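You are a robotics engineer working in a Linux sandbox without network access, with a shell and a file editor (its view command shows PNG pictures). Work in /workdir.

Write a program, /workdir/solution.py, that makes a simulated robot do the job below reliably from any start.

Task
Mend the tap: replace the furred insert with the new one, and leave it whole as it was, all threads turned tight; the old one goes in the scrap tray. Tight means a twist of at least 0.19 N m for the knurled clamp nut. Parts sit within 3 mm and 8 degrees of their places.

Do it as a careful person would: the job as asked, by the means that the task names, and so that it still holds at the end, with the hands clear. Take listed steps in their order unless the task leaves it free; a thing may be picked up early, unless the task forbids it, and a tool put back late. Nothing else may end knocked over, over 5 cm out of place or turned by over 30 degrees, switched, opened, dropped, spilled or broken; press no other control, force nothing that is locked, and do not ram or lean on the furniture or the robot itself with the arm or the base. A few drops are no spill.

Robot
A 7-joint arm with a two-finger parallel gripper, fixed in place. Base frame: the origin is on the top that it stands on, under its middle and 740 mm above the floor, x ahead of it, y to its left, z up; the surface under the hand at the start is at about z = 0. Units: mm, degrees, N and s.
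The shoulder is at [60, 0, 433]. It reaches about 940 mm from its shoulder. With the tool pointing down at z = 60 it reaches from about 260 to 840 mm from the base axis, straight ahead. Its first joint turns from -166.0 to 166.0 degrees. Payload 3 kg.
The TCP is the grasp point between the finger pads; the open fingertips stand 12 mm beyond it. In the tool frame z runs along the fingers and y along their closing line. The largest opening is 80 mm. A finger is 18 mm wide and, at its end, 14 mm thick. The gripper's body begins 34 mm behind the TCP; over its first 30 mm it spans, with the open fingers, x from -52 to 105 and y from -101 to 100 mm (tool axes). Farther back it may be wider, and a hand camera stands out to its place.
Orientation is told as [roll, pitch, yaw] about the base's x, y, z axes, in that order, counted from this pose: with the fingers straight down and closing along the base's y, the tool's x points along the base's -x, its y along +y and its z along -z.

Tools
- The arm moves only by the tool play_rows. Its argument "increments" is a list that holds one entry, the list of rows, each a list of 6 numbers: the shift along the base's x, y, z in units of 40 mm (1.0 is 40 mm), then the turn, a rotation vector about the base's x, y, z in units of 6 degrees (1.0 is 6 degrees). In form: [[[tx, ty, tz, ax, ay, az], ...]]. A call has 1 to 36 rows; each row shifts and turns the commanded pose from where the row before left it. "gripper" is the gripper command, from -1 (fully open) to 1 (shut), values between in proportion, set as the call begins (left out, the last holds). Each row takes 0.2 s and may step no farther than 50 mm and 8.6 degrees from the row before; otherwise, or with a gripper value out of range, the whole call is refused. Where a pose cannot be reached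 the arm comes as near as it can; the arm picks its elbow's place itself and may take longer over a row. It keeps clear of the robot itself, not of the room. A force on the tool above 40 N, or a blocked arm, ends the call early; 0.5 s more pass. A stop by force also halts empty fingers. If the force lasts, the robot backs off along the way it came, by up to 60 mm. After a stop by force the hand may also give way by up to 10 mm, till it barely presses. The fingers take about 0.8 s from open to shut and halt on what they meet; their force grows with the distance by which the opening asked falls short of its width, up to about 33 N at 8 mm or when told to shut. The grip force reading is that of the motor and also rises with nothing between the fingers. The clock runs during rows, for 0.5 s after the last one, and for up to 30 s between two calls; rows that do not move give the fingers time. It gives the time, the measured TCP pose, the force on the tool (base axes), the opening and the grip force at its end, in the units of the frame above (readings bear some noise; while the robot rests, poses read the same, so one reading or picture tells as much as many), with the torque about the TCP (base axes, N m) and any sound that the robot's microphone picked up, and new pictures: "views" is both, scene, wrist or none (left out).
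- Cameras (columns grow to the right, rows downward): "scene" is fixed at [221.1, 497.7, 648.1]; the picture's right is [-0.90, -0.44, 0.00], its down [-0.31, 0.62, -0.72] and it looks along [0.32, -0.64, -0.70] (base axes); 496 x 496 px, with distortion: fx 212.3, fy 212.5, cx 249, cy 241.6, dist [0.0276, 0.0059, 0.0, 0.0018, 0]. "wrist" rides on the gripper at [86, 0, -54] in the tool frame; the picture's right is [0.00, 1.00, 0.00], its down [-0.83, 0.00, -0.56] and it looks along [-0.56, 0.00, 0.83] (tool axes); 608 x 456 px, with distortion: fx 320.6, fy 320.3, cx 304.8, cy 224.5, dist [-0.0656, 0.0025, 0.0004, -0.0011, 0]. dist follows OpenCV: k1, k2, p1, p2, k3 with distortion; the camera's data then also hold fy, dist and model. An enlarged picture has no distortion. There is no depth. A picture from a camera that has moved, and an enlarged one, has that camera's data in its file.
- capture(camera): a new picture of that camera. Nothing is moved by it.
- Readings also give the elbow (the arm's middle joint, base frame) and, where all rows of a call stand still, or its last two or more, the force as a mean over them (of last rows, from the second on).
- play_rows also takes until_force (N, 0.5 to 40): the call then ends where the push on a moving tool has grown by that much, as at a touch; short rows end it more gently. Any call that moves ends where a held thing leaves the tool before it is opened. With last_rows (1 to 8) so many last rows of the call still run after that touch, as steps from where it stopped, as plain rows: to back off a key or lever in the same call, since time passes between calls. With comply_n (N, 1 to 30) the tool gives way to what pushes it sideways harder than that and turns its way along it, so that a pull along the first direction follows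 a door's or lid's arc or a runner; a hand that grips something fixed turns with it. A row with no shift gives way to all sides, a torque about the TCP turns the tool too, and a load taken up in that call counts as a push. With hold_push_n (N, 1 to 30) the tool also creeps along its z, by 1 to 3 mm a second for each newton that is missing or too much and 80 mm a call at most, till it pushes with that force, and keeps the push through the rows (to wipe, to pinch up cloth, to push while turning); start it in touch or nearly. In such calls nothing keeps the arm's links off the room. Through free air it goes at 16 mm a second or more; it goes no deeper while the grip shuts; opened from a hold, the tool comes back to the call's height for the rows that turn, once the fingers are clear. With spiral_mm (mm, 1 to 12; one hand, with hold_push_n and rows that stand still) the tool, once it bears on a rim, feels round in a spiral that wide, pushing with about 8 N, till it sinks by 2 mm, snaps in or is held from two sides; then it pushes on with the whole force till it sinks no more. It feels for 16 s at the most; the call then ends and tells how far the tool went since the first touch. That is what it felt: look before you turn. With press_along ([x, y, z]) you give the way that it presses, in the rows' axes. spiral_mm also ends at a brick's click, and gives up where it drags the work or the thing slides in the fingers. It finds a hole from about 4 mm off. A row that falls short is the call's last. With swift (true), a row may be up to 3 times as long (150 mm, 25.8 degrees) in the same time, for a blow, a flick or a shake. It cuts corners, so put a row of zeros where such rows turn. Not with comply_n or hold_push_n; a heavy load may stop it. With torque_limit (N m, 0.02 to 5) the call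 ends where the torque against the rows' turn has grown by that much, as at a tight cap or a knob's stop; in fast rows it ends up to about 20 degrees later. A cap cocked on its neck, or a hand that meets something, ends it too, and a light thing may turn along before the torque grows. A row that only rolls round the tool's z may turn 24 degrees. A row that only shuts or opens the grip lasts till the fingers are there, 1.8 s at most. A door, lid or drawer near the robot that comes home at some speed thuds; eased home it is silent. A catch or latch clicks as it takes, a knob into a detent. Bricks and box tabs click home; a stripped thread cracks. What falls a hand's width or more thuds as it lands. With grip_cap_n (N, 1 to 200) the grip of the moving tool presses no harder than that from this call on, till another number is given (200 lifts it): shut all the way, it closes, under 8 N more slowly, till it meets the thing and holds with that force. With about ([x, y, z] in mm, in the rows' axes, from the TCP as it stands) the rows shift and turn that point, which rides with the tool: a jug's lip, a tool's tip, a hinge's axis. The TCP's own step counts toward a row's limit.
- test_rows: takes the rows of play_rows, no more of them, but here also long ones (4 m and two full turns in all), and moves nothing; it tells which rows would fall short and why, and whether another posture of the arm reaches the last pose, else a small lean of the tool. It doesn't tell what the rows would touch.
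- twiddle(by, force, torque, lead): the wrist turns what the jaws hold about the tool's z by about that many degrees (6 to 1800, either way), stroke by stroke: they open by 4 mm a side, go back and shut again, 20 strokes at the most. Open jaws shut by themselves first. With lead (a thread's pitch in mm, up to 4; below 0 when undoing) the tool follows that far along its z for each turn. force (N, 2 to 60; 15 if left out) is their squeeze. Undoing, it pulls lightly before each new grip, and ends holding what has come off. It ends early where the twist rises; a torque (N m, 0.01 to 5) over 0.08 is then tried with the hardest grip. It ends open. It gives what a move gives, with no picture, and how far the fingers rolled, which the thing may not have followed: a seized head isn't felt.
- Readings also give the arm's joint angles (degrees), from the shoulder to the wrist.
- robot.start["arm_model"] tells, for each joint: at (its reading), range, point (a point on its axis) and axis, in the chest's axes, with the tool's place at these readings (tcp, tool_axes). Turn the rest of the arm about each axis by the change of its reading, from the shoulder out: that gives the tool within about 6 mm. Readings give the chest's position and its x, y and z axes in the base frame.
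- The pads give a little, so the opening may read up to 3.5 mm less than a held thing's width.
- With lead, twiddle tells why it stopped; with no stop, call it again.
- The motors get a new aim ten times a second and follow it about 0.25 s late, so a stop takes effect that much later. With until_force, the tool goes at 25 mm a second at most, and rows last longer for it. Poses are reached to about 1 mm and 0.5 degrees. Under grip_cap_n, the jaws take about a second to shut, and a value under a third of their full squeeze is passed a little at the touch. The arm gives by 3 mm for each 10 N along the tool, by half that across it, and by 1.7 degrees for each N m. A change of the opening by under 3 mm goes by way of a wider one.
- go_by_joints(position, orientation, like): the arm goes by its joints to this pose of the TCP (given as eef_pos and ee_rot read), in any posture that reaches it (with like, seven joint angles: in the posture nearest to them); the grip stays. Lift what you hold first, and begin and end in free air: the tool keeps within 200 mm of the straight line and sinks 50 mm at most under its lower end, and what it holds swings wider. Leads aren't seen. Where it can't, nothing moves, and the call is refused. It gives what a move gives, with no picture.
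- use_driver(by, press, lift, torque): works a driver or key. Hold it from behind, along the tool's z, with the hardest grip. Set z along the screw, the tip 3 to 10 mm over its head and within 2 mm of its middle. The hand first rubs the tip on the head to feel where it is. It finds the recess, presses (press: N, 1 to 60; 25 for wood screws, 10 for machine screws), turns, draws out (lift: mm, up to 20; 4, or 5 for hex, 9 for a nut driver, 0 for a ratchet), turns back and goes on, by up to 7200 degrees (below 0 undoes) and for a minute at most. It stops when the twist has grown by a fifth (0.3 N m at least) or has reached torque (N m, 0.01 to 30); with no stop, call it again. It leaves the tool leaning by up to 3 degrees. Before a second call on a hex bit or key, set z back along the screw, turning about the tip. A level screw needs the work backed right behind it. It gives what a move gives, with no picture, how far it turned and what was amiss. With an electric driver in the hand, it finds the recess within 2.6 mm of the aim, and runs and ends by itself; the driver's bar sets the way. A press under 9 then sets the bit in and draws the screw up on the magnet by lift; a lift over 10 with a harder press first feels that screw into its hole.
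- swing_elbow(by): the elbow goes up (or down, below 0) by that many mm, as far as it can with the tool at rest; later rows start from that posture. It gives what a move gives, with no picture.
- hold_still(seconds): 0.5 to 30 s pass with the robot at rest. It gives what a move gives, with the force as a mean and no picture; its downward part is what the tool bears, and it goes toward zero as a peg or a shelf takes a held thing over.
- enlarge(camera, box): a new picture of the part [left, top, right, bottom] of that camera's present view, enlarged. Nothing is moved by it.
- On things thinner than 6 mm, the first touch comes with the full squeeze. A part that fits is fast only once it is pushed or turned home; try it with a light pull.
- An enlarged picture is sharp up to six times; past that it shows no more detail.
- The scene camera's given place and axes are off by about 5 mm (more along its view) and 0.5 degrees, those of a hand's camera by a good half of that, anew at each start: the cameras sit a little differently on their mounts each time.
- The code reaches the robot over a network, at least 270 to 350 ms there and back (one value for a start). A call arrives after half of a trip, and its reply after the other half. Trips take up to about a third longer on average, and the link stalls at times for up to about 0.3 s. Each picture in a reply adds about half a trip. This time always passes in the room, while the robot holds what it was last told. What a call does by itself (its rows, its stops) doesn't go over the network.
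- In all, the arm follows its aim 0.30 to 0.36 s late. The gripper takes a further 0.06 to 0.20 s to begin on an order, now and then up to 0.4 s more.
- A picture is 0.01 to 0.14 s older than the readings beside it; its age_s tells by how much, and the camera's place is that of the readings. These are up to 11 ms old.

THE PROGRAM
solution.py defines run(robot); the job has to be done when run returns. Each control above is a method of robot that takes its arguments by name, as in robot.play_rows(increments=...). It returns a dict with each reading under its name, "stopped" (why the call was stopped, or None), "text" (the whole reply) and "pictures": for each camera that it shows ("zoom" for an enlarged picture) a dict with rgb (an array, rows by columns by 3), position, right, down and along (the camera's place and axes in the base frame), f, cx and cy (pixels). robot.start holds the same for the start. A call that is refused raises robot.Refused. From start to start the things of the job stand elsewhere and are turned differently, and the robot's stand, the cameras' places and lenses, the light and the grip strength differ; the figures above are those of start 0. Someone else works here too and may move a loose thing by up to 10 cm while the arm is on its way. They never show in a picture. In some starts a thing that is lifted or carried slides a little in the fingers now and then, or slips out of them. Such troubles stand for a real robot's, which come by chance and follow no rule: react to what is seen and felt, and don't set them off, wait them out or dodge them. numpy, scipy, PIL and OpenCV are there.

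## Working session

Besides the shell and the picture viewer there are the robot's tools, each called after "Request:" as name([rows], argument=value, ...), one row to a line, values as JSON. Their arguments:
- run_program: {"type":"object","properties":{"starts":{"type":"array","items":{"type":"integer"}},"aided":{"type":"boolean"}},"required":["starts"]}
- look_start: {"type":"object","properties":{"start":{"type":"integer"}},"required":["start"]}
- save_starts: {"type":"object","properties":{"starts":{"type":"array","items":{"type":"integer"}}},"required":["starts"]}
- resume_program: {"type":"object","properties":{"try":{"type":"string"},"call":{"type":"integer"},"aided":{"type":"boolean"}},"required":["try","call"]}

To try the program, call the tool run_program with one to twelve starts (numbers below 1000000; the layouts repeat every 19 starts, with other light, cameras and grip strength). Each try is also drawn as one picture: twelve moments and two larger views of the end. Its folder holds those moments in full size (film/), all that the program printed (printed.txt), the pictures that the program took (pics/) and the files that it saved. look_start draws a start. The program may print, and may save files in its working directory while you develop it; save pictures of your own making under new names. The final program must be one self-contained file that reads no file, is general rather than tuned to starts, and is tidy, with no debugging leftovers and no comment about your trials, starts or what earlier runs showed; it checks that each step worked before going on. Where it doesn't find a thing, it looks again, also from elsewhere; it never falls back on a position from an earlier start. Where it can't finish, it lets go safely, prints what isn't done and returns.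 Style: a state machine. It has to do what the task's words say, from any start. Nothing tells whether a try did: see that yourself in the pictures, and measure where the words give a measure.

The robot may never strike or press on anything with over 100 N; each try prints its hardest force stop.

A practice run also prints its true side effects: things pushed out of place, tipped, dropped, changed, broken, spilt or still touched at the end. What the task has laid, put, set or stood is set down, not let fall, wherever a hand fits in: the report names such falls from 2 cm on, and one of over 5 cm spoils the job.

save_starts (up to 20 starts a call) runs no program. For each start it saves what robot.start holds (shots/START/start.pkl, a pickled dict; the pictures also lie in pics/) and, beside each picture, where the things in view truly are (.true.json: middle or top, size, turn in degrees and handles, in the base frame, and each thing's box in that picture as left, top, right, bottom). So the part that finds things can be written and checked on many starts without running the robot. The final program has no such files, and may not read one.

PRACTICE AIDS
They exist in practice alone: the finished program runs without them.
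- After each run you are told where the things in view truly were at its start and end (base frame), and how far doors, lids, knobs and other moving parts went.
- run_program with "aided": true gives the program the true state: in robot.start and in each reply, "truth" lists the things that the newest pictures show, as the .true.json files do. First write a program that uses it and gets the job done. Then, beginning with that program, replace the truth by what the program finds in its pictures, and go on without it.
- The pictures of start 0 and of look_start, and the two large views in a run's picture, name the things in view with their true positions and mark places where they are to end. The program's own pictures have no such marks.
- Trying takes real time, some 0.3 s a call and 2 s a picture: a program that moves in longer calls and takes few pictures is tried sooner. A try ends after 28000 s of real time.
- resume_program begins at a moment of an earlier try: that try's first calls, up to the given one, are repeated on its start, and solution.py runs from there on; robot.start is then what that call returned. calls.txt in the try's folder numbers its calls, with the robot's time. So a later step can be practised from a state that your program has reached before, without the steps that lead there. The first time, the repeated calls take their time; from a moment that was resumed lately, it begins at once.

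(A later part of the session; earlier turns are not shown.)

```bash
cd /workdir && ls && wc -l src/*.py && cat build.sh && ./build.sh dev && cat src/a_geometry.py src/b_things.py
```

```text
__pycache__
build.sh
bundle.py
chain.py
dev.py
dims.json
dv.py
exp
exp1.py
exp2.py
fake.py
feas.py
hook.py
hook2.py
hook3.py
ld.py
lg.sh
lst.py
mend.py
mk.sh
mont.py
pics
runs
shots
solution.py
src
src_v1
src_v2
src_v3
src_v4
src_v5
start0
state.pkl
sub.py
tl.sh
  173 src/a_geometry.py
  111 src/b_things.py
  354 src/c_vision.py
  259 src/d_arm.py
  362 src/e_bench.py
  479 src/f_job.py
   83 src/z_dev.py
 1821 total
#!/bin/bash
# build.sh [dev|final]
cat src/[a-y]_*.py > mend.py
[ "$1" = dev ] && cat mend.py src/z_dev.py > solution.py
[ "$1" = final ] && cp mend.py solution.py
python3 -c "import mend"
"""Mends a mixer tap: strips it, swaps the furred insert and builds it up again.

Units are mm, degrees, N and s. Poses are 4 x 4 matrices in the base frame.
"""
import math
from contextlib import suppress
from dataclasses import dataclass, field, replace
from functools import partial
from itertools import chain, islice, product, takewhile

import cv2
import numpy as np
from numpy.linalg import inv, norm
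from scipy import ndimage
from scipy.optimize import least_squares
from scipy.spatial.transform import Rotation


# ---------------------------------------------------------------- geometry

def pose(place=(0, 0, 0), yaw=0.0, pitch=0.0, roll=0.0):
    matrix = np.eye(4)
    matrix[:3, :3] = Rotation.from_euler("xyz", [roll, pitch, yaw], degrees=True).as_matrix()
    matrix[:len(place), 3] = place
    return matrix


def nudge(change):
    """The pose made of a shift and a rotation vector in degrees."""
    matrix = pose(change[:3])
    matrix[:3, :3] = Rotation.from_rotvec(change[3:], degrees=True).as_matrix()
    return matrix


def jogged(matrix, change):
    """A pose shifted and turned on the spot, in the base's axes."""
    return nudge(np.r_[matrix[:3, 3] + change[:3], change[3:]]) @ moved_to(matrix, (0, 0, 0))


def raised(matrix, z):
    return pose((0, 0, z)) @ matrix


def moved_to(matrix, place):
    moved = matrix.copy()
    moved[:len(place), 3] = place
    return moved


def apart(a, b):
    """The level distance between two poses."""
    return norm(a[:2, 3] - b[:2, 3])


def apply(matrix, points):
    return np.asarray(points, float) @ matrix[:3, :3].T + matrix[:3, 3]


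def wrap(angle, period=360.0):
    return (angle + period / 2) % period - period / 2


def yaw_of(matrix):
    return math.degrees(math.atan2(matrix[1, 0], matrix[0, 0]))


def tilt_of(matrix):
    return math.degrees(math.acos(np.clip(matrix[2, 2], -1, 1)))


def heading(angle):
    return np.array([math.cos(math.radians(angle)), math.sin(math.radians(angle))])


def circle(radius, z, x=0.0, y=0.0):
    """Points of a level circle, each with its tangent."""
    a = np.linspace(0, 2 * np.pi, int(np.clip(3 * radius, 12, 64)), endpoint=False)
    c, s = np.cos(a), np.sin(a)
    return np.c_[x + radius * c, y + radius * s, z + 0 * a, -s, c, 0 * a]


def line(start, end, spacing=2.0):
    """Points of a straight edge, each with its tangent."""
    start, end = np.array(start, float), np.array(end, float)
    length = norm(end - start)
    share = np.linspace(0, 1, int(np.clip(length / spacing, 5, 40)) + 2)[1:-1, None]
    return np.hstack([start + share * (end - start), 0 * share + (end - start) / length])


def rectangle(x0, x1, y, z, corner=0.0, spacing=2.0):
    """The four sides of a level rectangle, without its rounded corners."""
    return [line((x0 + corner, -y, z), (x1 - corner, -y, z), spacing),
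            line((x1, corner - y, z), (x1, y - corner, z), spacing),
            line((x1 - corner, y, z), (x0 + corner, y, z), spacing),
            line((x0, y - corner, z), (x0, corner - y, z), spacing)]


def posts(x, y, z0, z1):
    """The four upright edges of a block."""
    return [line((i * x, j * y, z0), (i * x, j * y, z1)) for i in (-1, 1) for j in (-1, 1)]


class Shape:
    """A thing's look: its sharp edges, and the solids that may hide them.

    drums are (radius, bottom, top) about the z axis, blocks (x0, x1, half width, bottom, top).
    """

    def __init__(self, edges=(), drums=(), blocks=()):
        self.edges, self.drums, self.blocks = list(edges), list(drums), list(blocks)

    def __add__(self, other):
        return Shape(self.edges + other.edges, self.drums + other.drums,
                     self.blocks + other.blocks)

    def raised(self, z):
        return Shape([edge + [0, 0, z, 0, 0, 0] for edge in self.edges],
                     [(r, z0 + z, z1 + z) for r, z0, z1 in self.drums],
                     [(x0, x1, y, z0 + z, z1 + z) for x0, x1, y, z0, z1 in self.blocks])

    def bare(self):
        """The solids alone."""
        return Shape([], self.drums, self.blocks)

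    def boxes(self):
        """The solids' bounding boxes, each as two opposite corners."""
        return ([((-r, -r, z0), (r, r, z1)) for r, z0, z1 in self.drums]
                + [((x0, -y, z0), (x1, y, z1)) for x0, x1, y, z0, z1 in self.blocks])

    def outline(self):
        """Points all over the outside."""
        rings = [circle(r, z) for r, z0, z1 in self.drums for z in np.arange(z1, z0, -20)]
        rims = [side for x0, x1, y, _, z1 in self.blocks for side in rectangle(x0, x1, y, z1)]
        return np.vstack(self.edges + rings + rims)[::3, :3]

    def seen_from(self, eye):
        """The edge points that can be seen from a place, with their tangents."""
        edges = np.vstack(self.edges + self.flanks(eye))
        return edges[~self.hides(edges[:, :3], eye)]

    def flanks(self, eye):
        """The outlines of the drums that are seen from their side."""
        lines = []
        for radius, z0, z1 in self.drums:
            if norm(eye[:2]) > max(1.7 * abs(eye[2] - z1), 2 * radius):
                for side in (-1, 1):
                    angle = math.atan2(eye[1], eye[0]) + side * math.acos(radius / norm(eye[:2]))
                    x, y = radius * math.cos(angle), radius * math.sin(angle)
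                    lines.append(line((x, y, z0), (x, y, z1)))
        return lines

    def hides(self, points, eye, skin=0.4):
        ray = eye - points
        ray[np.abs(ray) < 1e-6] = 1e-6

        def span(axis, low, high):
            ends = (np.array([[low + skin], [high - skin]]) - points[:, axis]) / ray[:, axis]
            return ends.min(0), ends.max(0)

        def crossed(*spans):
            enter, leave = zip(*spans)
            return np.maximum(np.max(enter, 0), 0) < np.minimum(np.min(leave, 0), 1)

        hidden = np.zeros(len(points), bool)
        flat = (ray[:, :2] ** 2).sum(1)
        nearest = -(points[:, :2] * ray[:, :2]).sum(1) / flat
        miss = ((points[:, :2] + nearest[:, None] * ray[:, :2]) ** 2).sum(1)
        for radius, z0, z1 in self.drums:
            half = np.sqrt(np.maximum((radius - skin) ** 2 - miss, 0) / flat)
            hidden |= crossed((nearest - half, nearest + half), span(2, z0, z1))
        for x0, x1, y, z0, z1 in self.blocks:
            hidden |= crossed(span(0, x0, x1), span(1, -y, y), span(2, z0, z1))
        return hidden


# ---------------------------------------------------------------- the things

# The tap's origin is on the table under its column, with x along the spout.
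# A part's origin is the middle of its foot.
PLATE = Shape(rectangle(-73.2, 134, 59, 6.7, 3) + [circle(31.8, 12.2)]
              + [circle(6.1, 8.6, x, y) for x in (-60.2, 119.4) for y in (-45, 45)],
              drums=[(28, 8, 87.5)], blocks=[(-73, 134, 59, 0, 6.5), (0, 126, 13.5, 50, 70)])
SPOUT = Shape(rectangle(30, 125, 12.5, 68)[:3])
SEAT = Shape([circle(20.7, 98), circle(18.6, 98.9), circle(27.7, 87.7)], drums=[(20.7, 88, 98)])
INSERT = Shape([circle(17.45, 20.85), circle(17.4, 0), circle(4, 21.3, 0, 10.5),
                circle(4, 21.3, 0, -10.5)] + rectangle(-7.9, 7.9, 3, 26.9, 0.7)
               + posts(7.9, 3, 21, 27) + rectangle(-3.6, 3.6, 3.6, 0),
               drums=[(17.4, 0, 21)], blocks=[(-7.9, 7.9, 3, 21, 27)])
STEM = Shape(rectangle(-4.93, 4.93, 4.93, 71.2, 0.7) + posts(4.93, 4.93, 50, 70),
             blocks=[(-5, 5, 5, 45, 71.2)])
BOSS = STEM + Shape([circle(11.65, 45.15)], drums=[(11.9, 30, 45)])
COLLAR = Shape([circle(18.95, 0), circle(18.85, 7.35)], drums=[(18.9, 0, 7.3)])
CORE = BOSS + Shape([circle(17.6, 0.5), circle(17.6, 7.1), circle(17.6, 11.8)],
                    drums=[(17.6, 0, 24)])
CARTRIDGE = CORE + COLLAR.raised(23.4)
NUT = Shape([circle(23.95, 0), circle(21.7, 0), circle(23.95, 54.3), circle(23, 55.45),
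             circle(13.25, 55.35)], drums=[(23.95, 0, 54.5)])
SHROUD = Shape([circle(27.8, 0), circle(25.3, 0), circle(25.75, 62.35), circle(13.45, 65.35)],
               drums=[(27.8, 0, 57), (25.7, 57, 62.3)])
RING = Shape([circle(16.35, 0), circle(16.45, 7.15), circle(8.65, 8)], drums=[(16.35, 0, 7.2)])
LEVER = Shape([circle(18.7, 0), circle(16.9, 23.85)] + rectangle(20, 90.5, 7.1, 20.4, 1)[:3]
              + rectangle(20, 90, 8.8, 18, 1)[::2] + rectangle(20, 90, 7.1, 9.4, 1)[::2]
              + rectangle(-5.5, 5.5, 5.5, 0),
              drums=[(18.7, 0, 22)], blocks=[(0, 91, 7.5, 10, 20), (0, 91, 9, 10, 18)])
HANDLE_END = (62, 0, 15)
BODY = sum((SPOUT.raised(z) for z in (-20, -40, -60)), PLATE + SEAT)   # with no room under it
WHOLE = PLATE + SPOUT + SHROUD.raised(88) + RING.raised(156).bare() + LEVER.raised(163)
TRAY = Shape(rectangle(-64.7, 64.7, 54.7, 23, 12) + rectangle(-60.5, 60.5, 50.5, 25, 9))
TRAY_FLOOR = 4.0

# Weights for the logarithms of red, green and blue: on that colour the sum is 1 over the table's.
BLUE = (-4.5, 0.0, 4.5)
GREEN = (-6.0, 12.0, -6.0)


@dataclass(eq=False)
class Thing:
    """A loose thing: its look, how it is held and fitted, and where it is thought to be."""
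    name: str
    shape: Shape
    radius: float
    height: float
    period: int = 0       # the turn after which it looks the same; 0 if it is round
    seat: float = 0.0     # the height of its foot as it sits loose in the tap
    mouth: float = 0.0    # the height that its foot must clear on the way in or out
    grip: float = 0.0     # the TCP's height over its foot
    width: float = 0.0    # the opening that holds it there
    waist: float = 0.0    # how far from its foot it is taken when it lies on its side
    crown: float = 0.0    # the height of its foot when it stands on its head
    handle: float = 0.0   # the room that its handle adds to its radius
    tint: tuple = None
    likeness: float = 0.7  # the share of its edges that a picture must show
    keeps_turn: bool = True  # whether it goes back turned just as it came out
    rest: np.ndarray = field(default_factory=pose)  # how it lies on a level surface
    sag: np.ndarray = field(default_factory=pose)   # from its seat to its place in the whole tap
    pose: np.ndarray = None

    def fitted(self, tap):
        return raised(tap, self.seat) @ self.sag

    def rests(self, rolls):
        """The ways in which it may come to lie, with so many rolls when it is on its side."""
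        rolls = np.linspace(0, self.period, rolls if self.period else 1, endpoint=False)
        sides = [pose((0, 0, self.radius), pitch=90) @ pose(yaw=roll)
                 for roll in ((-84, 84) if self.handle else rolls)]
        head = pose((0, 0, self.crown), pitch=180)
        return [self.rest] + sides * bool(self.waist) + [head] * bool(self.crown)

    def settled(self, placed):
        """Its pose once it has been let go on the table."""
        return pose(placed[:2, 3], yaw_of(placed)) @ self.rest if tilt_of(placed) < 60 else placed

    def middle(self, placed):
        return apply(placed, (0, 0, self.height / 2))

    def is_held_by(self, opening):
        """Whether fingers that have shut to an opening can be holding it."""
        return opening > 6 if self.handle and not self.stands else abs(opening - self.width) < 3.5

    @property
    def extent(self):
        return self.radius + self.handle

    @property
    def stands(self):
        return tilt_of(self.pose) < 45


class Things:
    def __init__(self):
        self.lever = Thing("lever", LEVER, 18.7, 26, 360, 164.5, 182, 14.5, 37.4, 12, 25, handle=41,
                           likeness=0.5, rest=pose((0, 0, 2.5), pitch=7), sag=pose(pitch=3))
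        self.ring = Thing("heat stop ring", RING, 16.5, 8, 0, 156, 182, 13.5, 31.7, 4)
        self.shroud = Thing("shroud", SHROUD, 28, 66, 0, 88, 182, 63, 55, 44, 65.5, likeness=0.6)
        self.nut = Thing("clamp nut", NUT, 24, 56, 0, 94, 182, 56.5, 47.6, 36, 55.5, likeness=0.6,
                         keeps_turn=False, sag=pose((0, 0, -5)))
        self.collar = Thing("pressure ring", COLLAR, 19, 8, 0, 133.4, 182, 15.5, 37, 4)
        self.cartridge = Thing("cartridge", CARTRIDGE, 18, 72, 90, 110, 116, 46.5, 23.5, 46)
        self.old = Thing("furred insert", INSERT, 17.5, 28, 180, 88, 99, 24.5, 33.6, 10.5, 21)
        self.new = Thing("new insert", INSERT, 17.5, 28, 180, 88, 99, 24.5, 33.6, 10.5, 21,
                         tint=BLUE, keeps_turn=False)
        self.tray = Thing("scrap tray", TRAY, 85, 25, 180, tint=GREEN, likeness=0.4)
        self.stack = [self.lever, self.ring, self.shroud, self.nut, self.cartridge]
        self.all = self.stack + [self.old, self.new, self.tray]
```

```bash
cd /workdir && cat src/d_arm.py src/z_dev.py
```

```text
# ---------------------------------------------------------------- the arm

SHOULDER = np.array([60.0, 0.0, 433.0])
UPPER_ARM, FOREARM, HAND_LENGTH = 327.0, 393.0, 207.0
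DOWN = pose(pitch=180)
WIDE_OPEN = 80.0
HARD, GENTLE, LIGHT = 200, 28, 4   # caps on the grip's force
ROW_UNITS = np.repeat([40, 6], 3)   # mm and degrees
LEAST_TWIST, MIDDLE_TWIST, MOST_TWIST = -90.0, 45.0, 180.0


class Setback(Exception):
    """A step did not work; it may be tried again."""


class OutOfReach(Setback):
    """The arm fell short of a pose."""


class HemmedIn(Setback):
    """The hand has no room to take the part."""


class Slipped(Setback):
    """The part has left the fingers."""


def bearing(place):
    return math.degrees(math.atan2(place[1] - SHOULDER[1], place[0] - SHOULDER[0]))


def twist_of(tool):
    """The hand's turn against the arm's own direction."""
    return wrap(yaw_of(tool @ DOWN) - bearing(tool[:, 3]) - MIDDLE_TWIST) + MIDDLE_TWIST


def upright(place, twist):
    """The tool's pose with the fingers straight down."""
    return pose(place, bearing(place) + twist) @ DOWN


def wrist_of(tool):
    """How far the wrist is out from the shoulder, and how far over it."""
    out, along = np.r_[heading(bearing(tool[:, 3])), 0], tool[:3, 2]
    wrist = tool[:3, 3] - SHOULDER - HAND_LENGTH * along - 88 * (out - (out @ along) * along)
    return wrist @ out, wrist[2]


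def shortfall(tool):
    """How far a pose must move out from the base (in, below 0) to be well within reach."""
    out, up = wrist_of(tool)
    least, most = (math.sqrt(max(r * r - up * up, 0)) - out for r in (218, 703))
    return min(max(0, least, 228 - norm(tool[:2, 3] - SHOULDER[:2])), most)


def strain(tool):
    """Roughly how far the sixth joint must bend back beyond an easy angle."""
    out, up = wrist_of(tool)
    span = math.hypot(out, up)
    slope = math.acos(min((FOREARM ** 2 + span ** 2 - UPPER_ARM ** 2) / (2 * FOREARM * span), 1))
    lean, heel = (math.asin(tool[:2, 2] @ heading(bearing(tool[:, 3]) + turn)) for turn in (0, 90))
    return max(0, math.degrees(slope + lean + abs(heel) / 2 - math.atan2(up, out)) - 102)


def within_reach(tool):
    return pose(shortfall(tool) * heading(bearing(tool[:, 3]))) @ tool


def in_reach(tool):
    return shortfall(tool) == 0 and LEAST_TWIST + 10 <= twist_of(tool) <= MOST_TWIST - 10


def between(start, end, shares):
    """Poses on the straight way from one to another, with the wrist turning within its range."""
    def terms(tool):
        lean = tool @ inv(upright(tool[:3, 3], twist_of(tool)))
        return np.r_[tool[:3, 3], twist_of(tool),
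                     Rotation.from_matrix(lean[:3, :3]).as_rotvec(degrees=True)]

    first, last = terms(start), terms(end)
    mixes = (first + share * (last - first) for share in shares)
    return [jogged(upright(x[:3], x[3]), np.r_[0, 0, 0, x[4:]]) for x in mixes]


def steps_through(poses):
    """The shifts and turns that lead from the first pose through the others."""
    poses = np.array(poses)
    turns = Rotation.from_matrix(poses[1:, :3, :3] @ poses[:-1, :3, :3].transpose(0, 2, 1))
    return np.hstack([np.diff(poses[:, :3, 3], axis=0), turns.as_rotvec(degrees=True)])


def rows_through(poses):
    return [(steps_through(poses) / ROW_UNITS).tolist()]


def leg(start, end, step=42.0, rate=8.0):
    """Poses to an end, at most step mm and rate degrees apart, with a soft start and stop."""
    count = max(norm(end[:3, 3] - start[:3, 3]) / step, abs(twist_of(end) - twist_of(start)) / rate)
    ramp = 3 if step > 10 else 1
    while True:
        count = math.ceil(count) + 1
        speeds = np.minimum(np.minimum(np.arange(count) + 1, np.arange(count, 0, -1)), ramp)
        poses = between(start, end, np.cumsum(speeds) / speeds.sum())
        poses = [within_reach(tool) for tool in poses]
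        steps = steps_through([within_reach(start)] + poses)
        over = max(norm(steps[:, :3], axis=1).max() / step, norm(steps[:, 3:], axis=1).max() / rate)
        if over <= 1:
            return poses
        count = count * min(over, 1.2) - 0.5


class Arm:
    """Moves the hand, keeps its readings and takes its pictures."""

    def __init__(self, robot):
        self.robot = robot
        self.part = None    # what the fingers hold
        self.held = None    # its pose in the tool's frame
        self.span = None    # the opening with which it was taken
        self.read(robot.start)
        self.aim = self.tool
        self.camera = Camera(robot.start["pictures"]["wrist"], self.tool)

    def read(self, reply):
        roll, pitch, yaw = reply["ee_rot"]
        self.tool = pose(reply["eef_pos"], yaw, pitch, roll) @ DOWN
        self.opening = reply["grip_width"]
        self.torque = reply["moment"][2]
        self.joints = reply["joint angles"]

    def drift(self):
        """How far the elbow or the wrist has turned out of the arm's upright plane."""
        return max(abs(self.joints[2]), abs(self.joints[4]))

    def straighten(self, tool):
        """Goes to an upright pose in the plain posture; needs free air all round."""
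        place = tool[:3, 3]
        like = [bearing(place), 0, 0, self.joints[3], 0, 50, -twist_of(tool)]
        self.read(self.robot.go_by_joints(position=place.tolist(), like=like,
                                          orientation=[0, 0, yaw_of(tool @ DOWN)]))
        self.aim = tool

    def reaches(self, tool):
        """Asks the arm whether it can come down to a pose from where it is."""
        ends = [raised(end, max(0, 220 - end[2, 3])) for end in (self.aim, tool)]
        way = [within_reach(step) for step in between(*ends, np.linspace(0, 1, 5))]
        reply = self.robot.test_rows(increments=rows_through([self.aim, *way, raised(tool, -5)]))
        return f"{len(way) + 1} (row" not in reply["text"]

    def first_in_reach(self, options):
        """Of (pose, merit) pairs, the best pose that the arm reaches."""
        tools = [tool for tool, _ in ranked(options)]
        if not tools:
            raise Setback("no pose for the hand is within reach")
        return next(filter(self.reaches, tools[:8] + tools[8:80:4]), tools[0])

    def follow(self, poses, opening=None, **options):
        """Plays the rows through the poses; tells whether a touch or twist ended them early."""
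        if opening is not None:
            options["gripper"] = float(np.clip(1 - opening / 40, -1, 1))
        guarded = options.keys() & {"until_force", "torque_limit", "hold_push_n"}
        stopped = None
        while poses and not stopped:
            batch, poses = poses[:36], poses[36:]
            reply = self.robot.play_rows(increments=rows_through([self.aim] + batch), **options)
            self.read(reply)
            stopped = reply["stopped"] or ""
            miss = steps_through([self.tool, batch[-1]])
            short = "out of reach" in reply["text"] and not stopped and norm(miss) > 4
            if "row's line" in stopped:
                self.aim = raised(batch[-1], self.tool[2, 3] - batch[-1][2, 3])
            elif stopped or short or "hold_push_n" in options:
                self.aim = self.tool
            else:
                self.aim = batch[-1]
            if self.part:
                self.part.pose = self.tool @ self.held
                if self.opening < self.span - 6:
                    raise Slipped(f"the {self.part.name} slipped from the fingers")
            if short:
                raise OutOfReach("a pose was out of reach")
            if stopped and not guarded:
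                raise Setback(stopped)
        return bool(stopped)

    def move(self, *goals, opening=None, wary=False):
        """Goes by way of the goals; when wary, slowly and only until it touches something."""
        goals = [within_reach(goal) for goal in goals]
        poses = [tool for start, end in zip([self.aim] + goals, goals) for tool in leg(start, end)]
        if self.follow(poses, opening, **({"until_force": 8} if wary else {})):
            raise Setback("the hand met something on its way")

    def ease(self, goal, opening=None):
        """Comes slowly to a pose in free air nearby, and learns from what it is missed by."""
        for _ in range(3):
            self.follow(leg(self.aim, goal, 5, 3) + [goal], opening)
            close = norm(self.tool[:3, 3] - goal[:3, 3]) < 1.5
            self.aim = between(self.aim, self.tool, [0.35 if close else 0.8])[0]
            if close:
                return

    def feel(self, z, force, step=5.0, slow=0.0):
        """Goes straight up or down to a height, the last mm slowly; tells whether it touched."""
        end = raised(self.aim, z - self.aim[2, 3])
        if slow and self.aim[2, 3] > z + slow:
            poses = leg(self.aim, raised(end, slow), step) + leg(raised(end, slow), end, 2)
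        else:
            poses = leg(self.aim, end, 2 if slow else step)
        return self.follow(poses, until_force=force)

    def spin(self, twist, rise=0.0, rate=22.0, **options):
        """Turns the hand on the spot."""
        start = upright(self.aim[:3, 3], twist_of(self.aim))
        end = upright(self.aim[:3, 3] + [0, 0, rise], twist)
        return self.follow([start] + leg(start, end, 5, rate), **options)

    def shut_on(self, part, squeeze=HARD):
        """Closes the fingers and makes sure that they hold the part."""
        self.follow([self.aim], opening=0, grip_cap_n=squeeze)
        if not part.is_held_by(self.opening):
            self.follow([self.aim], opening=part.width + 26)
            raise Setback(f"the fingers did not close on the {part.name}")
        self.part, self.held, self.span = part, inv(self.tool) @ part.pose, self.opening
        self.held[1, 3] = 0

    def let_go(self, gap=24.0):
        self.part = None
        self.follow([self.aim], opening=self.opening + gap)

    def look(self):
        picture = self.robot.capture(camera="wrist")["pictures"]["wrist"]
        return View(self.camera, picture, self.opening)

    def look_at(self, thing, placed, margin):
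        """An enlarged view of the room that a thing takes at a pose, with a margin round it."""
        low, high = (f(thing.shape.outline(), 0) for f in (np.min, np.max))
        corners = np.array(np.meshgrid(*zip(low - [margin, margin, 0], high + [margin, margin, 0])))
        to_camera = inv(self.tool @ self.camera.mount) @ placed
        pixels = to_pixels(self.camera.lens, apply(to_camera, corners.reshape(3, -1).T))
        size = np.array(self.camera.lens["rgb"].shape[1::-1])
        pixels = np.clip(pixels, 0, size)
        half = size / 2 * np.clip((np.ptp(pixels, axis=0) / size).max(), 1 / 6, 1)
        if half[0] > 0.45 * size[0]:
            return self.look()
        middle = np.clip((pixels.min(0) + pixels.max(0)) / 2, half, size - half)
        box = [int(x) for x in np.r_[middle - half, middle + half]]
        picture = self.robot.enlarge(camera="wrist", box=box)["pictures"]["zoom"]
        return View(self.camera, picture, self.opening)

    def look_round(self, take=None):
        """Views to four sides from where the hand stands."""
        twists = np.linspace(LEAST_TWIST, MOST_TWIST, 4)
        views = []
        for twist in twists if twist_of(self.aim) < MIDDLE_TWIST else twists[::-1]:
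            self.spin(twist)
            views.append((take or self.look)())
        return views


# ================================================================ development appendix
import json as _json, time as _time, traceback as _tb
from PIL import Image as _Image
_LOG = open('log.txt', 'w')
def _log(*a): print(*a, file=_LOG, flush=True)
np.set_printoptions(precision=2, suppress=True, linewidth=200)
_S = dict(n=0, calls=0, job=None, state='', truth={}, r=None)
_NAMES = {'lever':'tap lever','heat stop ring':'heat stop ring','shroud':'tap shroud','clamp nut':'knurled clamp nut','cartridge':'tap cartridge','furred insert':'furred insert','new insert':'new insert','scrap tray':'scrap tray','pressure ring':'pressure ring'}
def _p(m): return 'None' if m is None else '(%.1f %.1f %.1f y%.1f t%.1f)' % (*m[:3, 3], yaw_of(m), tilt_of(m))
def _true(th):
    t = _S['truth'].get(_NAMES[th.name])
    return '' if not t else 'TRUE %s y%s t%s' % (t.get('centre', t.get('top')), t['yaw'], t.get('tilt'))
_T0 = _time.time()
def _count():
    _S['calls'] += 1
    if _S['calls'] > 1500 or _time.time() - _T0 > 4000: raise RuntimeError('dev cap')
class _Spy:
    def __init__(s, robot): s.robot = robot; s.start = robot.start; s.Refused = robot.Refused; _S['r'] = robot.start
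    def _note(s, r):
        _count()
        _S['truth'].update({t['name']: t for t in (r.get('truth') or [])})
        for k, p in (r.get('pictures') or {}).items():
            job = _S['job']
            name = '%03d_%s_%s%s' % (_S['n'], _S['state'], job.part.name.split()[-1 if 'insert' not in job.part.name else 0] if job.steps else '', 'z' if k == 'zoom' else ''); _S['n'] += 1
            _Image.fromarray(p['rgb']).save(name + '.png', compress_level=1)
            _json.dump({a: np.array(b).tolist() for a, b in p.items() if a != 'rgb'} | {'eef': _S['r']['eef_pos'], 'rot': _S['r']['ee_rot'], 'truth': _S['truth'], 'w': _S['r']['grip_width'], 'err': job.arm.camera.error.tolist()}, open(name + '.json', 'w'))
            _log(_S['calls'], '   pic', name)
        return r
    def capture(s, **k): return s._note(s.robot.capture(**k))
    def test_rows(s, **k):
        r = s.robot.test_rows(**k); _count()
        if 'every row' not in r['text']: _log(_S['calls'], '   test', r['text'][:170])
        return r
    def go_by_joints(s, **k):
        j = _S['r']['joint angles']
        try: r = s._note(s.robot.go_by_joints(**k))
        except s.Refused as e: _count(); _log(_S['calls'], '   go_by_joints refused', e, j); raise
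        _S['r'] = r; _log(_S['calls'], '   go_by_joints', j, '->', r['joint angles'], 't', r['time'], 'e', np.round(np.array(r['eef_pos']) - k['position'], 1), r['stopped'] or '')
        return r
    def enlarge(s, **k): return s._note(s.robot.enlarge(**k))
    def play_rows(s, **k):
        rows = np.array(k['increments'][0]); goal = _S['job'].arm.aim[:3, 3] + rows[:, :3].sum(0) * 40
        r = s._note(s.robot.play_rows(**k)); _S['r'] = r
        extra = [l[:150] for l in r['text'].split('\n') if not l.startswith(('joints allow', 'mean force', 'stopped in')) and l.split(':')[0] not in ('time','eef_pos','ee_rot','contact_force','moment','grip_width','finger_force','joint angles','elbow','chest position','chest axes')]
        _log(_S['calls'], ' n%d' % len(rows), {a[:7]: round(b, 2) for a, b in k.items() if a != 'increments'} or '', 't', r['time'], 'p', r['eef_pos'], 'e', np.round(np.array(r['eef_pos']) - goal, 1), 'r', r['ee_rot'], 'F', r['contact_force'], 'Mz', r['moment'][2], 'w', r['grip_width'], 'f', r['finger_force'], 'j', ' '.join('%.0f' % j for j in r['joint angles']), 'STOP ' + r['stopped'][:50] if r['stopped'] else '', extra or '')
        return r
def _wrap_state(name):
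    f = getattr(Job, name)
    def g(self):
        _S['state'] = name; t = _time.process_time()
        _log('==', name, self.part.name if self.steps else '', 'tries', self.tries)
        try: return f(self)
        except Exception as e: _log('!!', type(e).__name__, e); raise
        finally:
            if name in ('survey', 'find_axis'): _log('   tap', _p(self.bench.tap), 'tray', _p(self.things.tray.pose), 'new', _p(self.things.new.pose), 'cam', self.arm.camera.error, _true(self.things.shroud), 'cpu %.1f' % (_time.process_time() - t))
    g.__name__ = name
    setattr(Job, name, g)
for _n in 'survey look search shove dangle grasp find_axis unscrew lift park regrasp scrap fit tighten check back_off after_slip finish give_up'.split(): _wrap_state(_n)
_refine = refine
def refine(*a, **k):
    out = _refine(*a, **k); _S.setdefault('ag', []).append(round(float(out[1]), 2)); return out
def _wrap_fn(name):
    f = globals()[name]
    def g(thing, view, guess, *a):
        _S['ag'] = []; out = f(thing, view, guess, *a)
        _log('   ', name, thing.name, 'guess', _p(guess), '->', _p(out), _S['ag'], _true(thing)); return out
    globals()[name] = g
_wrap_fn('locate'); _wrap_fn('locate_held')
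_identify = identify
def identify(part, views, guesses, *a):
    _S['ag'] = []; out = _identify(part, views, guesses, *a)
    _log('    identify', part.name, 'guess', _p(guesses[0]), '->', _p(out), sorted(_S['ag'])[::-1][:6], _true(part)); return out
_grasp = Bench.grasp
def _g(self, part, now):
    tool = _grasp(self, part, now); _log('    grasp pose', _p(tool @ DOWN), 'twist %.0f room %.0f' % (twist_of(tool), clearance(tool, part.width + 26, self.solids(part)))); return tool
Bench.grasp = _g
def run(robot):
    job = _S['job'] = Job(_Spy(robot))
    try: job.run()
    except Exception: _log(_tb.format_exc()); print(_tb.format_exc()[-600:])
    print('end', _S['r']['time'], 'calls', _S['calls'], 'left', len(job.steps))
```

Request:
run_program(starts=[91,92,93,94,95,96,97,98,99,100,101,102])

```text
start 91: the program ran to its end; ended at 570 s after 275 calls; force stops 0; side effects: none; picture: runs/047_start91/film.png
truly, at the start (base frame, mm): new insert middle [404.0, 21.0, 14.0], turned 51.0 degrees; tap shroud middle [570.0, -78.0, 121.0], turned 180.0 degrees; heat stop ring middle [570.0, -78.0, 160.0], turned -180.0 degrees; tap lever middle [533.0, -78.0, 176.0], turned 180.0 degrees; scrap tray top [260.0, -108.0, 4.0], turned 180.0 degrees; leaflet middle [203.0, -331.0, 133.0], turned -174.0 degrees
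truly, at the end (base frame, mm): tap shroud middle [570.0, -79.0, 121.0], turned -179.0 degrees; tap lever middle [534.0, -77.0, 175.0], turned 179.0 degrees; furred insert middle [259.0, -115.0, 18.0], turned 45.0 degrees; scrap tray top [260.0, -108.0, 4.0], turned -180.0 degrees
end 569.7 calls 275 left 0

start 92: the program ran to its end; ended at 722 s after 321 calls; force stops 0; side effects: none; picture: runs/047_start92/film.png
truly, at the start (base frame, mm): new insert middle [87.0, -455.0, 14.0], turned 22.0 degrees; tap shroud middle [72.0, -620.0, 121.0], turned 90.0 degrees; heat stop ring middle [72.0, -620.0, 160.0], turned 90.0 degrees; tap lever middle [72.0, -583.0, 176.0], turned 90.0 degrees; scrap tray top [42.0, -310.0, 4.0], turned 90.0 degrees; leaflet middle [-185.0, -433.0, 133.0], turned 95.0 degrees
truly, at the end (base frame, mm): tap shroud middle [72.0, -620.0, 121.0], turned 90.0 degrees; tap lever middle [72.0, -583.0, 175.0], turned 91.0 degrees; furred insert middle [40.0, -310.0, 18.0], turned 105.0 degrees; scrap tray top [42.0, -310.0, 4.0], turned 90.0 degrees; leaflet middle [-185.0, -433.0, 133.0], turned 95.0 degrees
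end 722.0 calls 321 left 0

start 93: the program ran to its end; ended at 673 s after 321 calls; force stops 0; side effects: none; picture: runs/047_start93/film.png
truly, at the start (base frame, mm): new insert middle [526.0, -332.0, 14.0], turned -122.0 degrees; tap shroud middle [454.0, -423.0, 121.0], turned 135.0 degrees; heat stop ring middle [454.0, -423.0, 160.0], turned 135.0 degrees; tap lever middle [428.0, -397.0, 176.0], turned 135.0 degrees; scrap tray top [380.0, -192.0, 4.0], turned 148.0 degrees; scrap tray middle [380.0, -192.0, 13.0], turned 148.0 degrees
truly, at the end (base frame, mm): tap shroud middle [454.0, -423.0, 121.0], turned 134.0 degrees; heat stop ring middle [455.0, -422.0, 161.0], turned 136.0 degrees; tap lever middle [429.0, -396.0, 175.0], turned 135.0 degrees; furred insert middle [380.0, -193.0, 18.0], turned 165.0 degrees; scrap tray top [381.0, -192.0, 4.0], turned 148.0 degrees; scrap tray middle [381.0, -192.0, 13.0], turned 148.0 degrees
Setback: the fingers did not close on the clamp nut
end 672.9 calls 321 left 0

start 94: the program ran to its end; ended at 594 s after 275 calls; force stops 0; side effects: none; picture: runs/047_start94/film.png
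truly, at the start (base frame, mm): new insert middle [311.0, 120.0, 14.0], turned 28.0 degrees; tap shroud middle [570.0, -78.0, 121.0], turned 180.0 degrees; heat stop ring middle [570.0, -78.0, 160.0], turned -180.0 degrees; tap lever middle [533.0, -78.0, 176.0], turned 180.0 degrees; scrap tray top [260.0, -108.0, 4.0], turned 180.0 degrees; leaflet middle [199.0, -334.0, 133.0], turned -169.0 degrees
truly, at the end (base frame, mm): tap shroud middle [571.0, -78.0, 121.0], turned 180.0 degrees; tap lever middle [534.0, -77.0, 175.0], turned -180.0 degrees; furred insert middle [260.0, -115.0, 18.0], turned 45.0 degrees; scrap tray top [260.0, -108.0, 4.0], turned -180.0 degrees
end 594.1 calls 275 left 0

start 95: the program ran to its end; ended at 598 s after 288 calls; force stops 0; side effects: none; picture: runs/047_start95/film.png
truly, at the start (base frame, mm): new insert middle [592.0, 452.0, 14.0], turned -59.0 degrees; tap shroud middle [426.0, 253.0, 121.0], turned 45.0 degrees; tap lever middle [452.0, 279.0, 176.0], turned 45.0 degrees; scrap tray top [695.0, 272.0, 4.0], turned -80.0 degrees; scrap tray middle [695.0, 272.0, 13.0], turned -80.0 degrees
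truly, at the end (base frame, mm): tap shroud middle [426.0, 253.0, 121.0], turned 44.0 degrees; heat stop ring middle [425.0, 252.0, 160.0], turned 40.0 degrees; tap lever middle [452.0, 278.0, 176.0], turned 44.0 degrees; furred insert middle [694.0, 272.0, 18.0], turned 15.0 degrees; scrap tray top [695.0, 272.0, 4.0], turned -80.0 degrees; leaflet middle [484.0, 585.0, 133.0], turned 37.0 degrees; scrap tray middle [695.0, 272.0, 13.0], turned -80.0 degrees
end 598.0 calls 288 left 0

start 96: the program ran to its end; ended at 1091 s after 513 calls; force stops 0; side effects: none; picture: runs/047_start96/film.png
truly, at the start (base frame, mm): new insert middle [435.0, -280.0, 14.0], turned 18.0 degrees; tap shroud middle [383.0, -493.0, 121.0], turned 135.0 degrees; tap lever middle [357.0, -467.0, 176.0], turned 135.0 degrees; scrap tray top [309.0, -179.0, 4.0], turned -122.0 degrees; leaflet middle [48.0, -539.0, 133.0], turned 126.0 degrees; scrap tray middle [309.0, -179.0, 13.0], turned -122.0 degrees
truly, at the end (base frame, mm): tap shroud middle [384.0, -494.0, 121.0], turned 131.0 degrees; tap lever middle [357.0, -468.0, 175.0], turned 135.0 degrees; furred insert middle [309.0, -179.0, 18.0], turned 150.0 degrees; scrap tray top [309.0, -179.0, 4.0], turned -122.0 degrees; leaflet middle [23.0, -557.0, 133.0], turned 130.0 degrees
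Setback: the lever slipped from the fingers
Setback: the hand has no room at the lever
Setback: the lever slipped from the fingers
Setback: the lever slipped from the fingers
end 1091.2 calls 513 left 0

start 97: the program ran to its end; ended at 574 s after 279 calls; force stops 0; side effects: none; picture: runs/047_start97/film.png
truly, at the start (base frame, mm): new insert middle [335.0, 77.0, 14.0], turned -111.0 degrees; tap shroud middle [570.0, -78.0, 121.0], turned 180.0 degrees; heat stop ring middle [570.0, -78.0, 160.0], turned -180.0 degrees; tap lever middle [533.0, -78.0, 176.0], turned 180.0 degrees; scrap tray top [260.0, -108.0, 4.0], turned 180.0 degrees
truly, at the end (base frame, mm): tap shroud middle [570.0, -78.0, 121.0], turned -179.0 degrees; tap lever middle [533.0, -79.0, 175.0], turned 180.0 degrees; furred insert middle [260.0, -116.0, 18.0], turned 60.0 degrees; scrap tray top [260.0, -108.0, 4.0], turned 180.0 degrees; leaflet middle [327.0, -308.0, 133.0], turned 177.0 degrees
end 573.6 calls 279 left 0

start 98: the program ran to its end; ended at 591 s after 282 calls; force stops 0; side effects: none; picture: runs/047_start98/film.png
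truly, at the start (base frame, mm): new insert middle [653.0, 414.0, 14.0], turned 62.0 degrees; tap shroud middle [355.0, 324.0, 121.0], turned 45.0 degrees; tap lever middle [381.0, 350.0, 176.0], turned 45.0 degrees; scrap tray top [553.0, 564.0, 4.0], turned 45.0 degrees
truly, at the end (base frame, mm): tap shroud middle [356.0, 325.0, 121.0], turned 45.0 degrees; heat stop ring middle [355.0, 324.0, 160.0], turned 46.0 degrees; tap lever middle [382.0, 349.0, 176.0], turned 44.0 degrees; furred insert middle [553.0, 564.0, 18.0], turned 0.0 degrees; scrap tray top [553.0, 564.0, 4.0], turned 45.0 degrees
end 590.8 calls 282 left 0

start 99: the program ran to its end; ended at 695 s after 338 calls; force stops 0; side effects: none; picture: runs/047_start99/film.png
truly, at the start (base frame, mm): new insert middle [332.0, -108.0, 14.0], turned -124.0 degrees; tap shroud middle [419.0, -458.0, 121.0], turned 135.0 degrees; heat stop ring middle [419.0, -458.0, 160.0], turned 135.0 degrees; tap lever middle [393.0, -432.0, 176.0], turned 135.0 degrees; scrap tray top [419.0, -254.0, 4.0], turned 82.0 degrees; leaflet middle [-30.0, -387.0, 133.0], turned 132.0 degrees
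truly, at the end (base frame, mm): tap shroud middle [419.0, -458.0, 121.0], turned 14.0 degrees; tap lever middle [393.0, -433.0, 175.0], turned 136.0 degrees; furred insert middle [418.0, -254.0, 18.0], turned 102.0 degrees; scrap tray top [419.0, -254.0, 4.0], turned 82.0 degrees; scrap tray middle [419.0, -254.0, 13.0], turned 82.0 degrees
Setback: the fingers did not close on the shroud
end 695.3 calls 338 left 0

start 100: the program ran to its end; ended at 121 s after 47 calls; force stops 0; side effects: none; picture: runs/047_start100/film.png
truly, at the start (base frame, mm): new insert middle [71.0, 600.0, 14.0], turned 70.0 degrees; tap shroud middle [143.0, 536.0, 121.0], turned 45.0 degrees; heat stop ring middle [143.0, 536.0, 160.0], turned 45.0 degrees; tap lever middle [169.0, 562.0, 176.0], turned 45.0 degrees; scrap tray top [341.0, 776.0, 4.0], turned 45.0 degrees
truly, at the end (base frame, mm): new insert middle [71.0, 600.0, 14.0], turned 70.0 degrees; tap shroud middle [143.0, 536.0, 121.0], turned 45.0 degrees; heat stop ring middle [143.0, 536.0, 160.0], turned 45.0 degrees; tap lever middle [169.0, 562.0, 176.0], turned 45.0 degrees; scrap tray top [341.0, 776.0, 4.0], turned 45.0 degrees
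Setback: a pose was out of reach
Setback: a pose was out of reach
Setback: a pose was out of reach
Setback: a pose was out of reach
Setback: a pose was out of reach
Setback: a pose was out of reach
Setback: a pose was out of reach
Setback: a pose was out of reach
Setback: a pose was out of reach
Setback: a pose was out of reach
Setback: a pose was out of reach
Setback: a pose was out of reach
Not done: take off the lever; take off the heat stop ring; take off the shroud; take off the clamp nut; take off the cartridge; scrap the furred insert; fit the new insert; fit the cartridge; fit the clamp nut; fit the shroud; fit the heat stop ring; fit the lever
end 120.8 calls 47 left 12

start 101: the program ran to its end; ended at 606 s after 293 calls; force stops 0; side effects: none; picture: runs/047_start101/film.png
truly, at the start (base frame, mm): new insert middle [431.0, -175.0, 14.0], turned 51.0 degrees; tap shroud middle [454.0, -423.0, 121.0], turned 135.0 degrees; heat stop ring middle [454.0, -423.0, 160.0], turned 135.0 degrees; tap lever middle [428.0, -397.0, 176.0], turned 135.0 degrees; scrap tray top [214.0, -225.0, 4.0], turned 135.0 degrees
truly, at the end (base frame, mm): tap shroud middle [454.0, -423.0, 121.0], turned 135.0 degrees; tap lever middle [428.0, -397.0, 175.0], turned 135.0 degrees; furred insert middle [214.0, -225.0, 18.0], turned 150.0 degrees; scrap tray top [214.0, -225.0, 4.0], turned 135.0 degrees; leaflet middle [85.0, -428.0, 133.0], turned 154.0 degrees
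end 605.6 calls 293 left 0

start 102: the program ran to its end; ended at 617 s after 294 calls; force stops 0; side effects: none; picture: runs/047_start102/film.png
truly, at the start (base frame, mm): new insert middle [343.0, 496.0, 14.0], turned -122.0 degrees; tap shroud middle [423.0, 383.0, 121.0], turned -135.0 degrees; tap lever middle [397.0, 357.0, 176.0], turned -135.0 degrees; scrap tray top [225.0, 143.0, 4.0], turned -135.0 degrees
truly, at the end (base frame, mm): tap shroud middle [423.0, 383.0, 121.0], turned -135.0 degrees; tap lever middle [398.0, 357.0, 175.0], turned -133.0 degrees; furred insert middle [238.0, 155.0, 18.0], turned -60.0 degrees; scrap tray top [225.0, 143.0, 4.0], turned -135.0 degrees
end 617.1 calls 294 left 0
```

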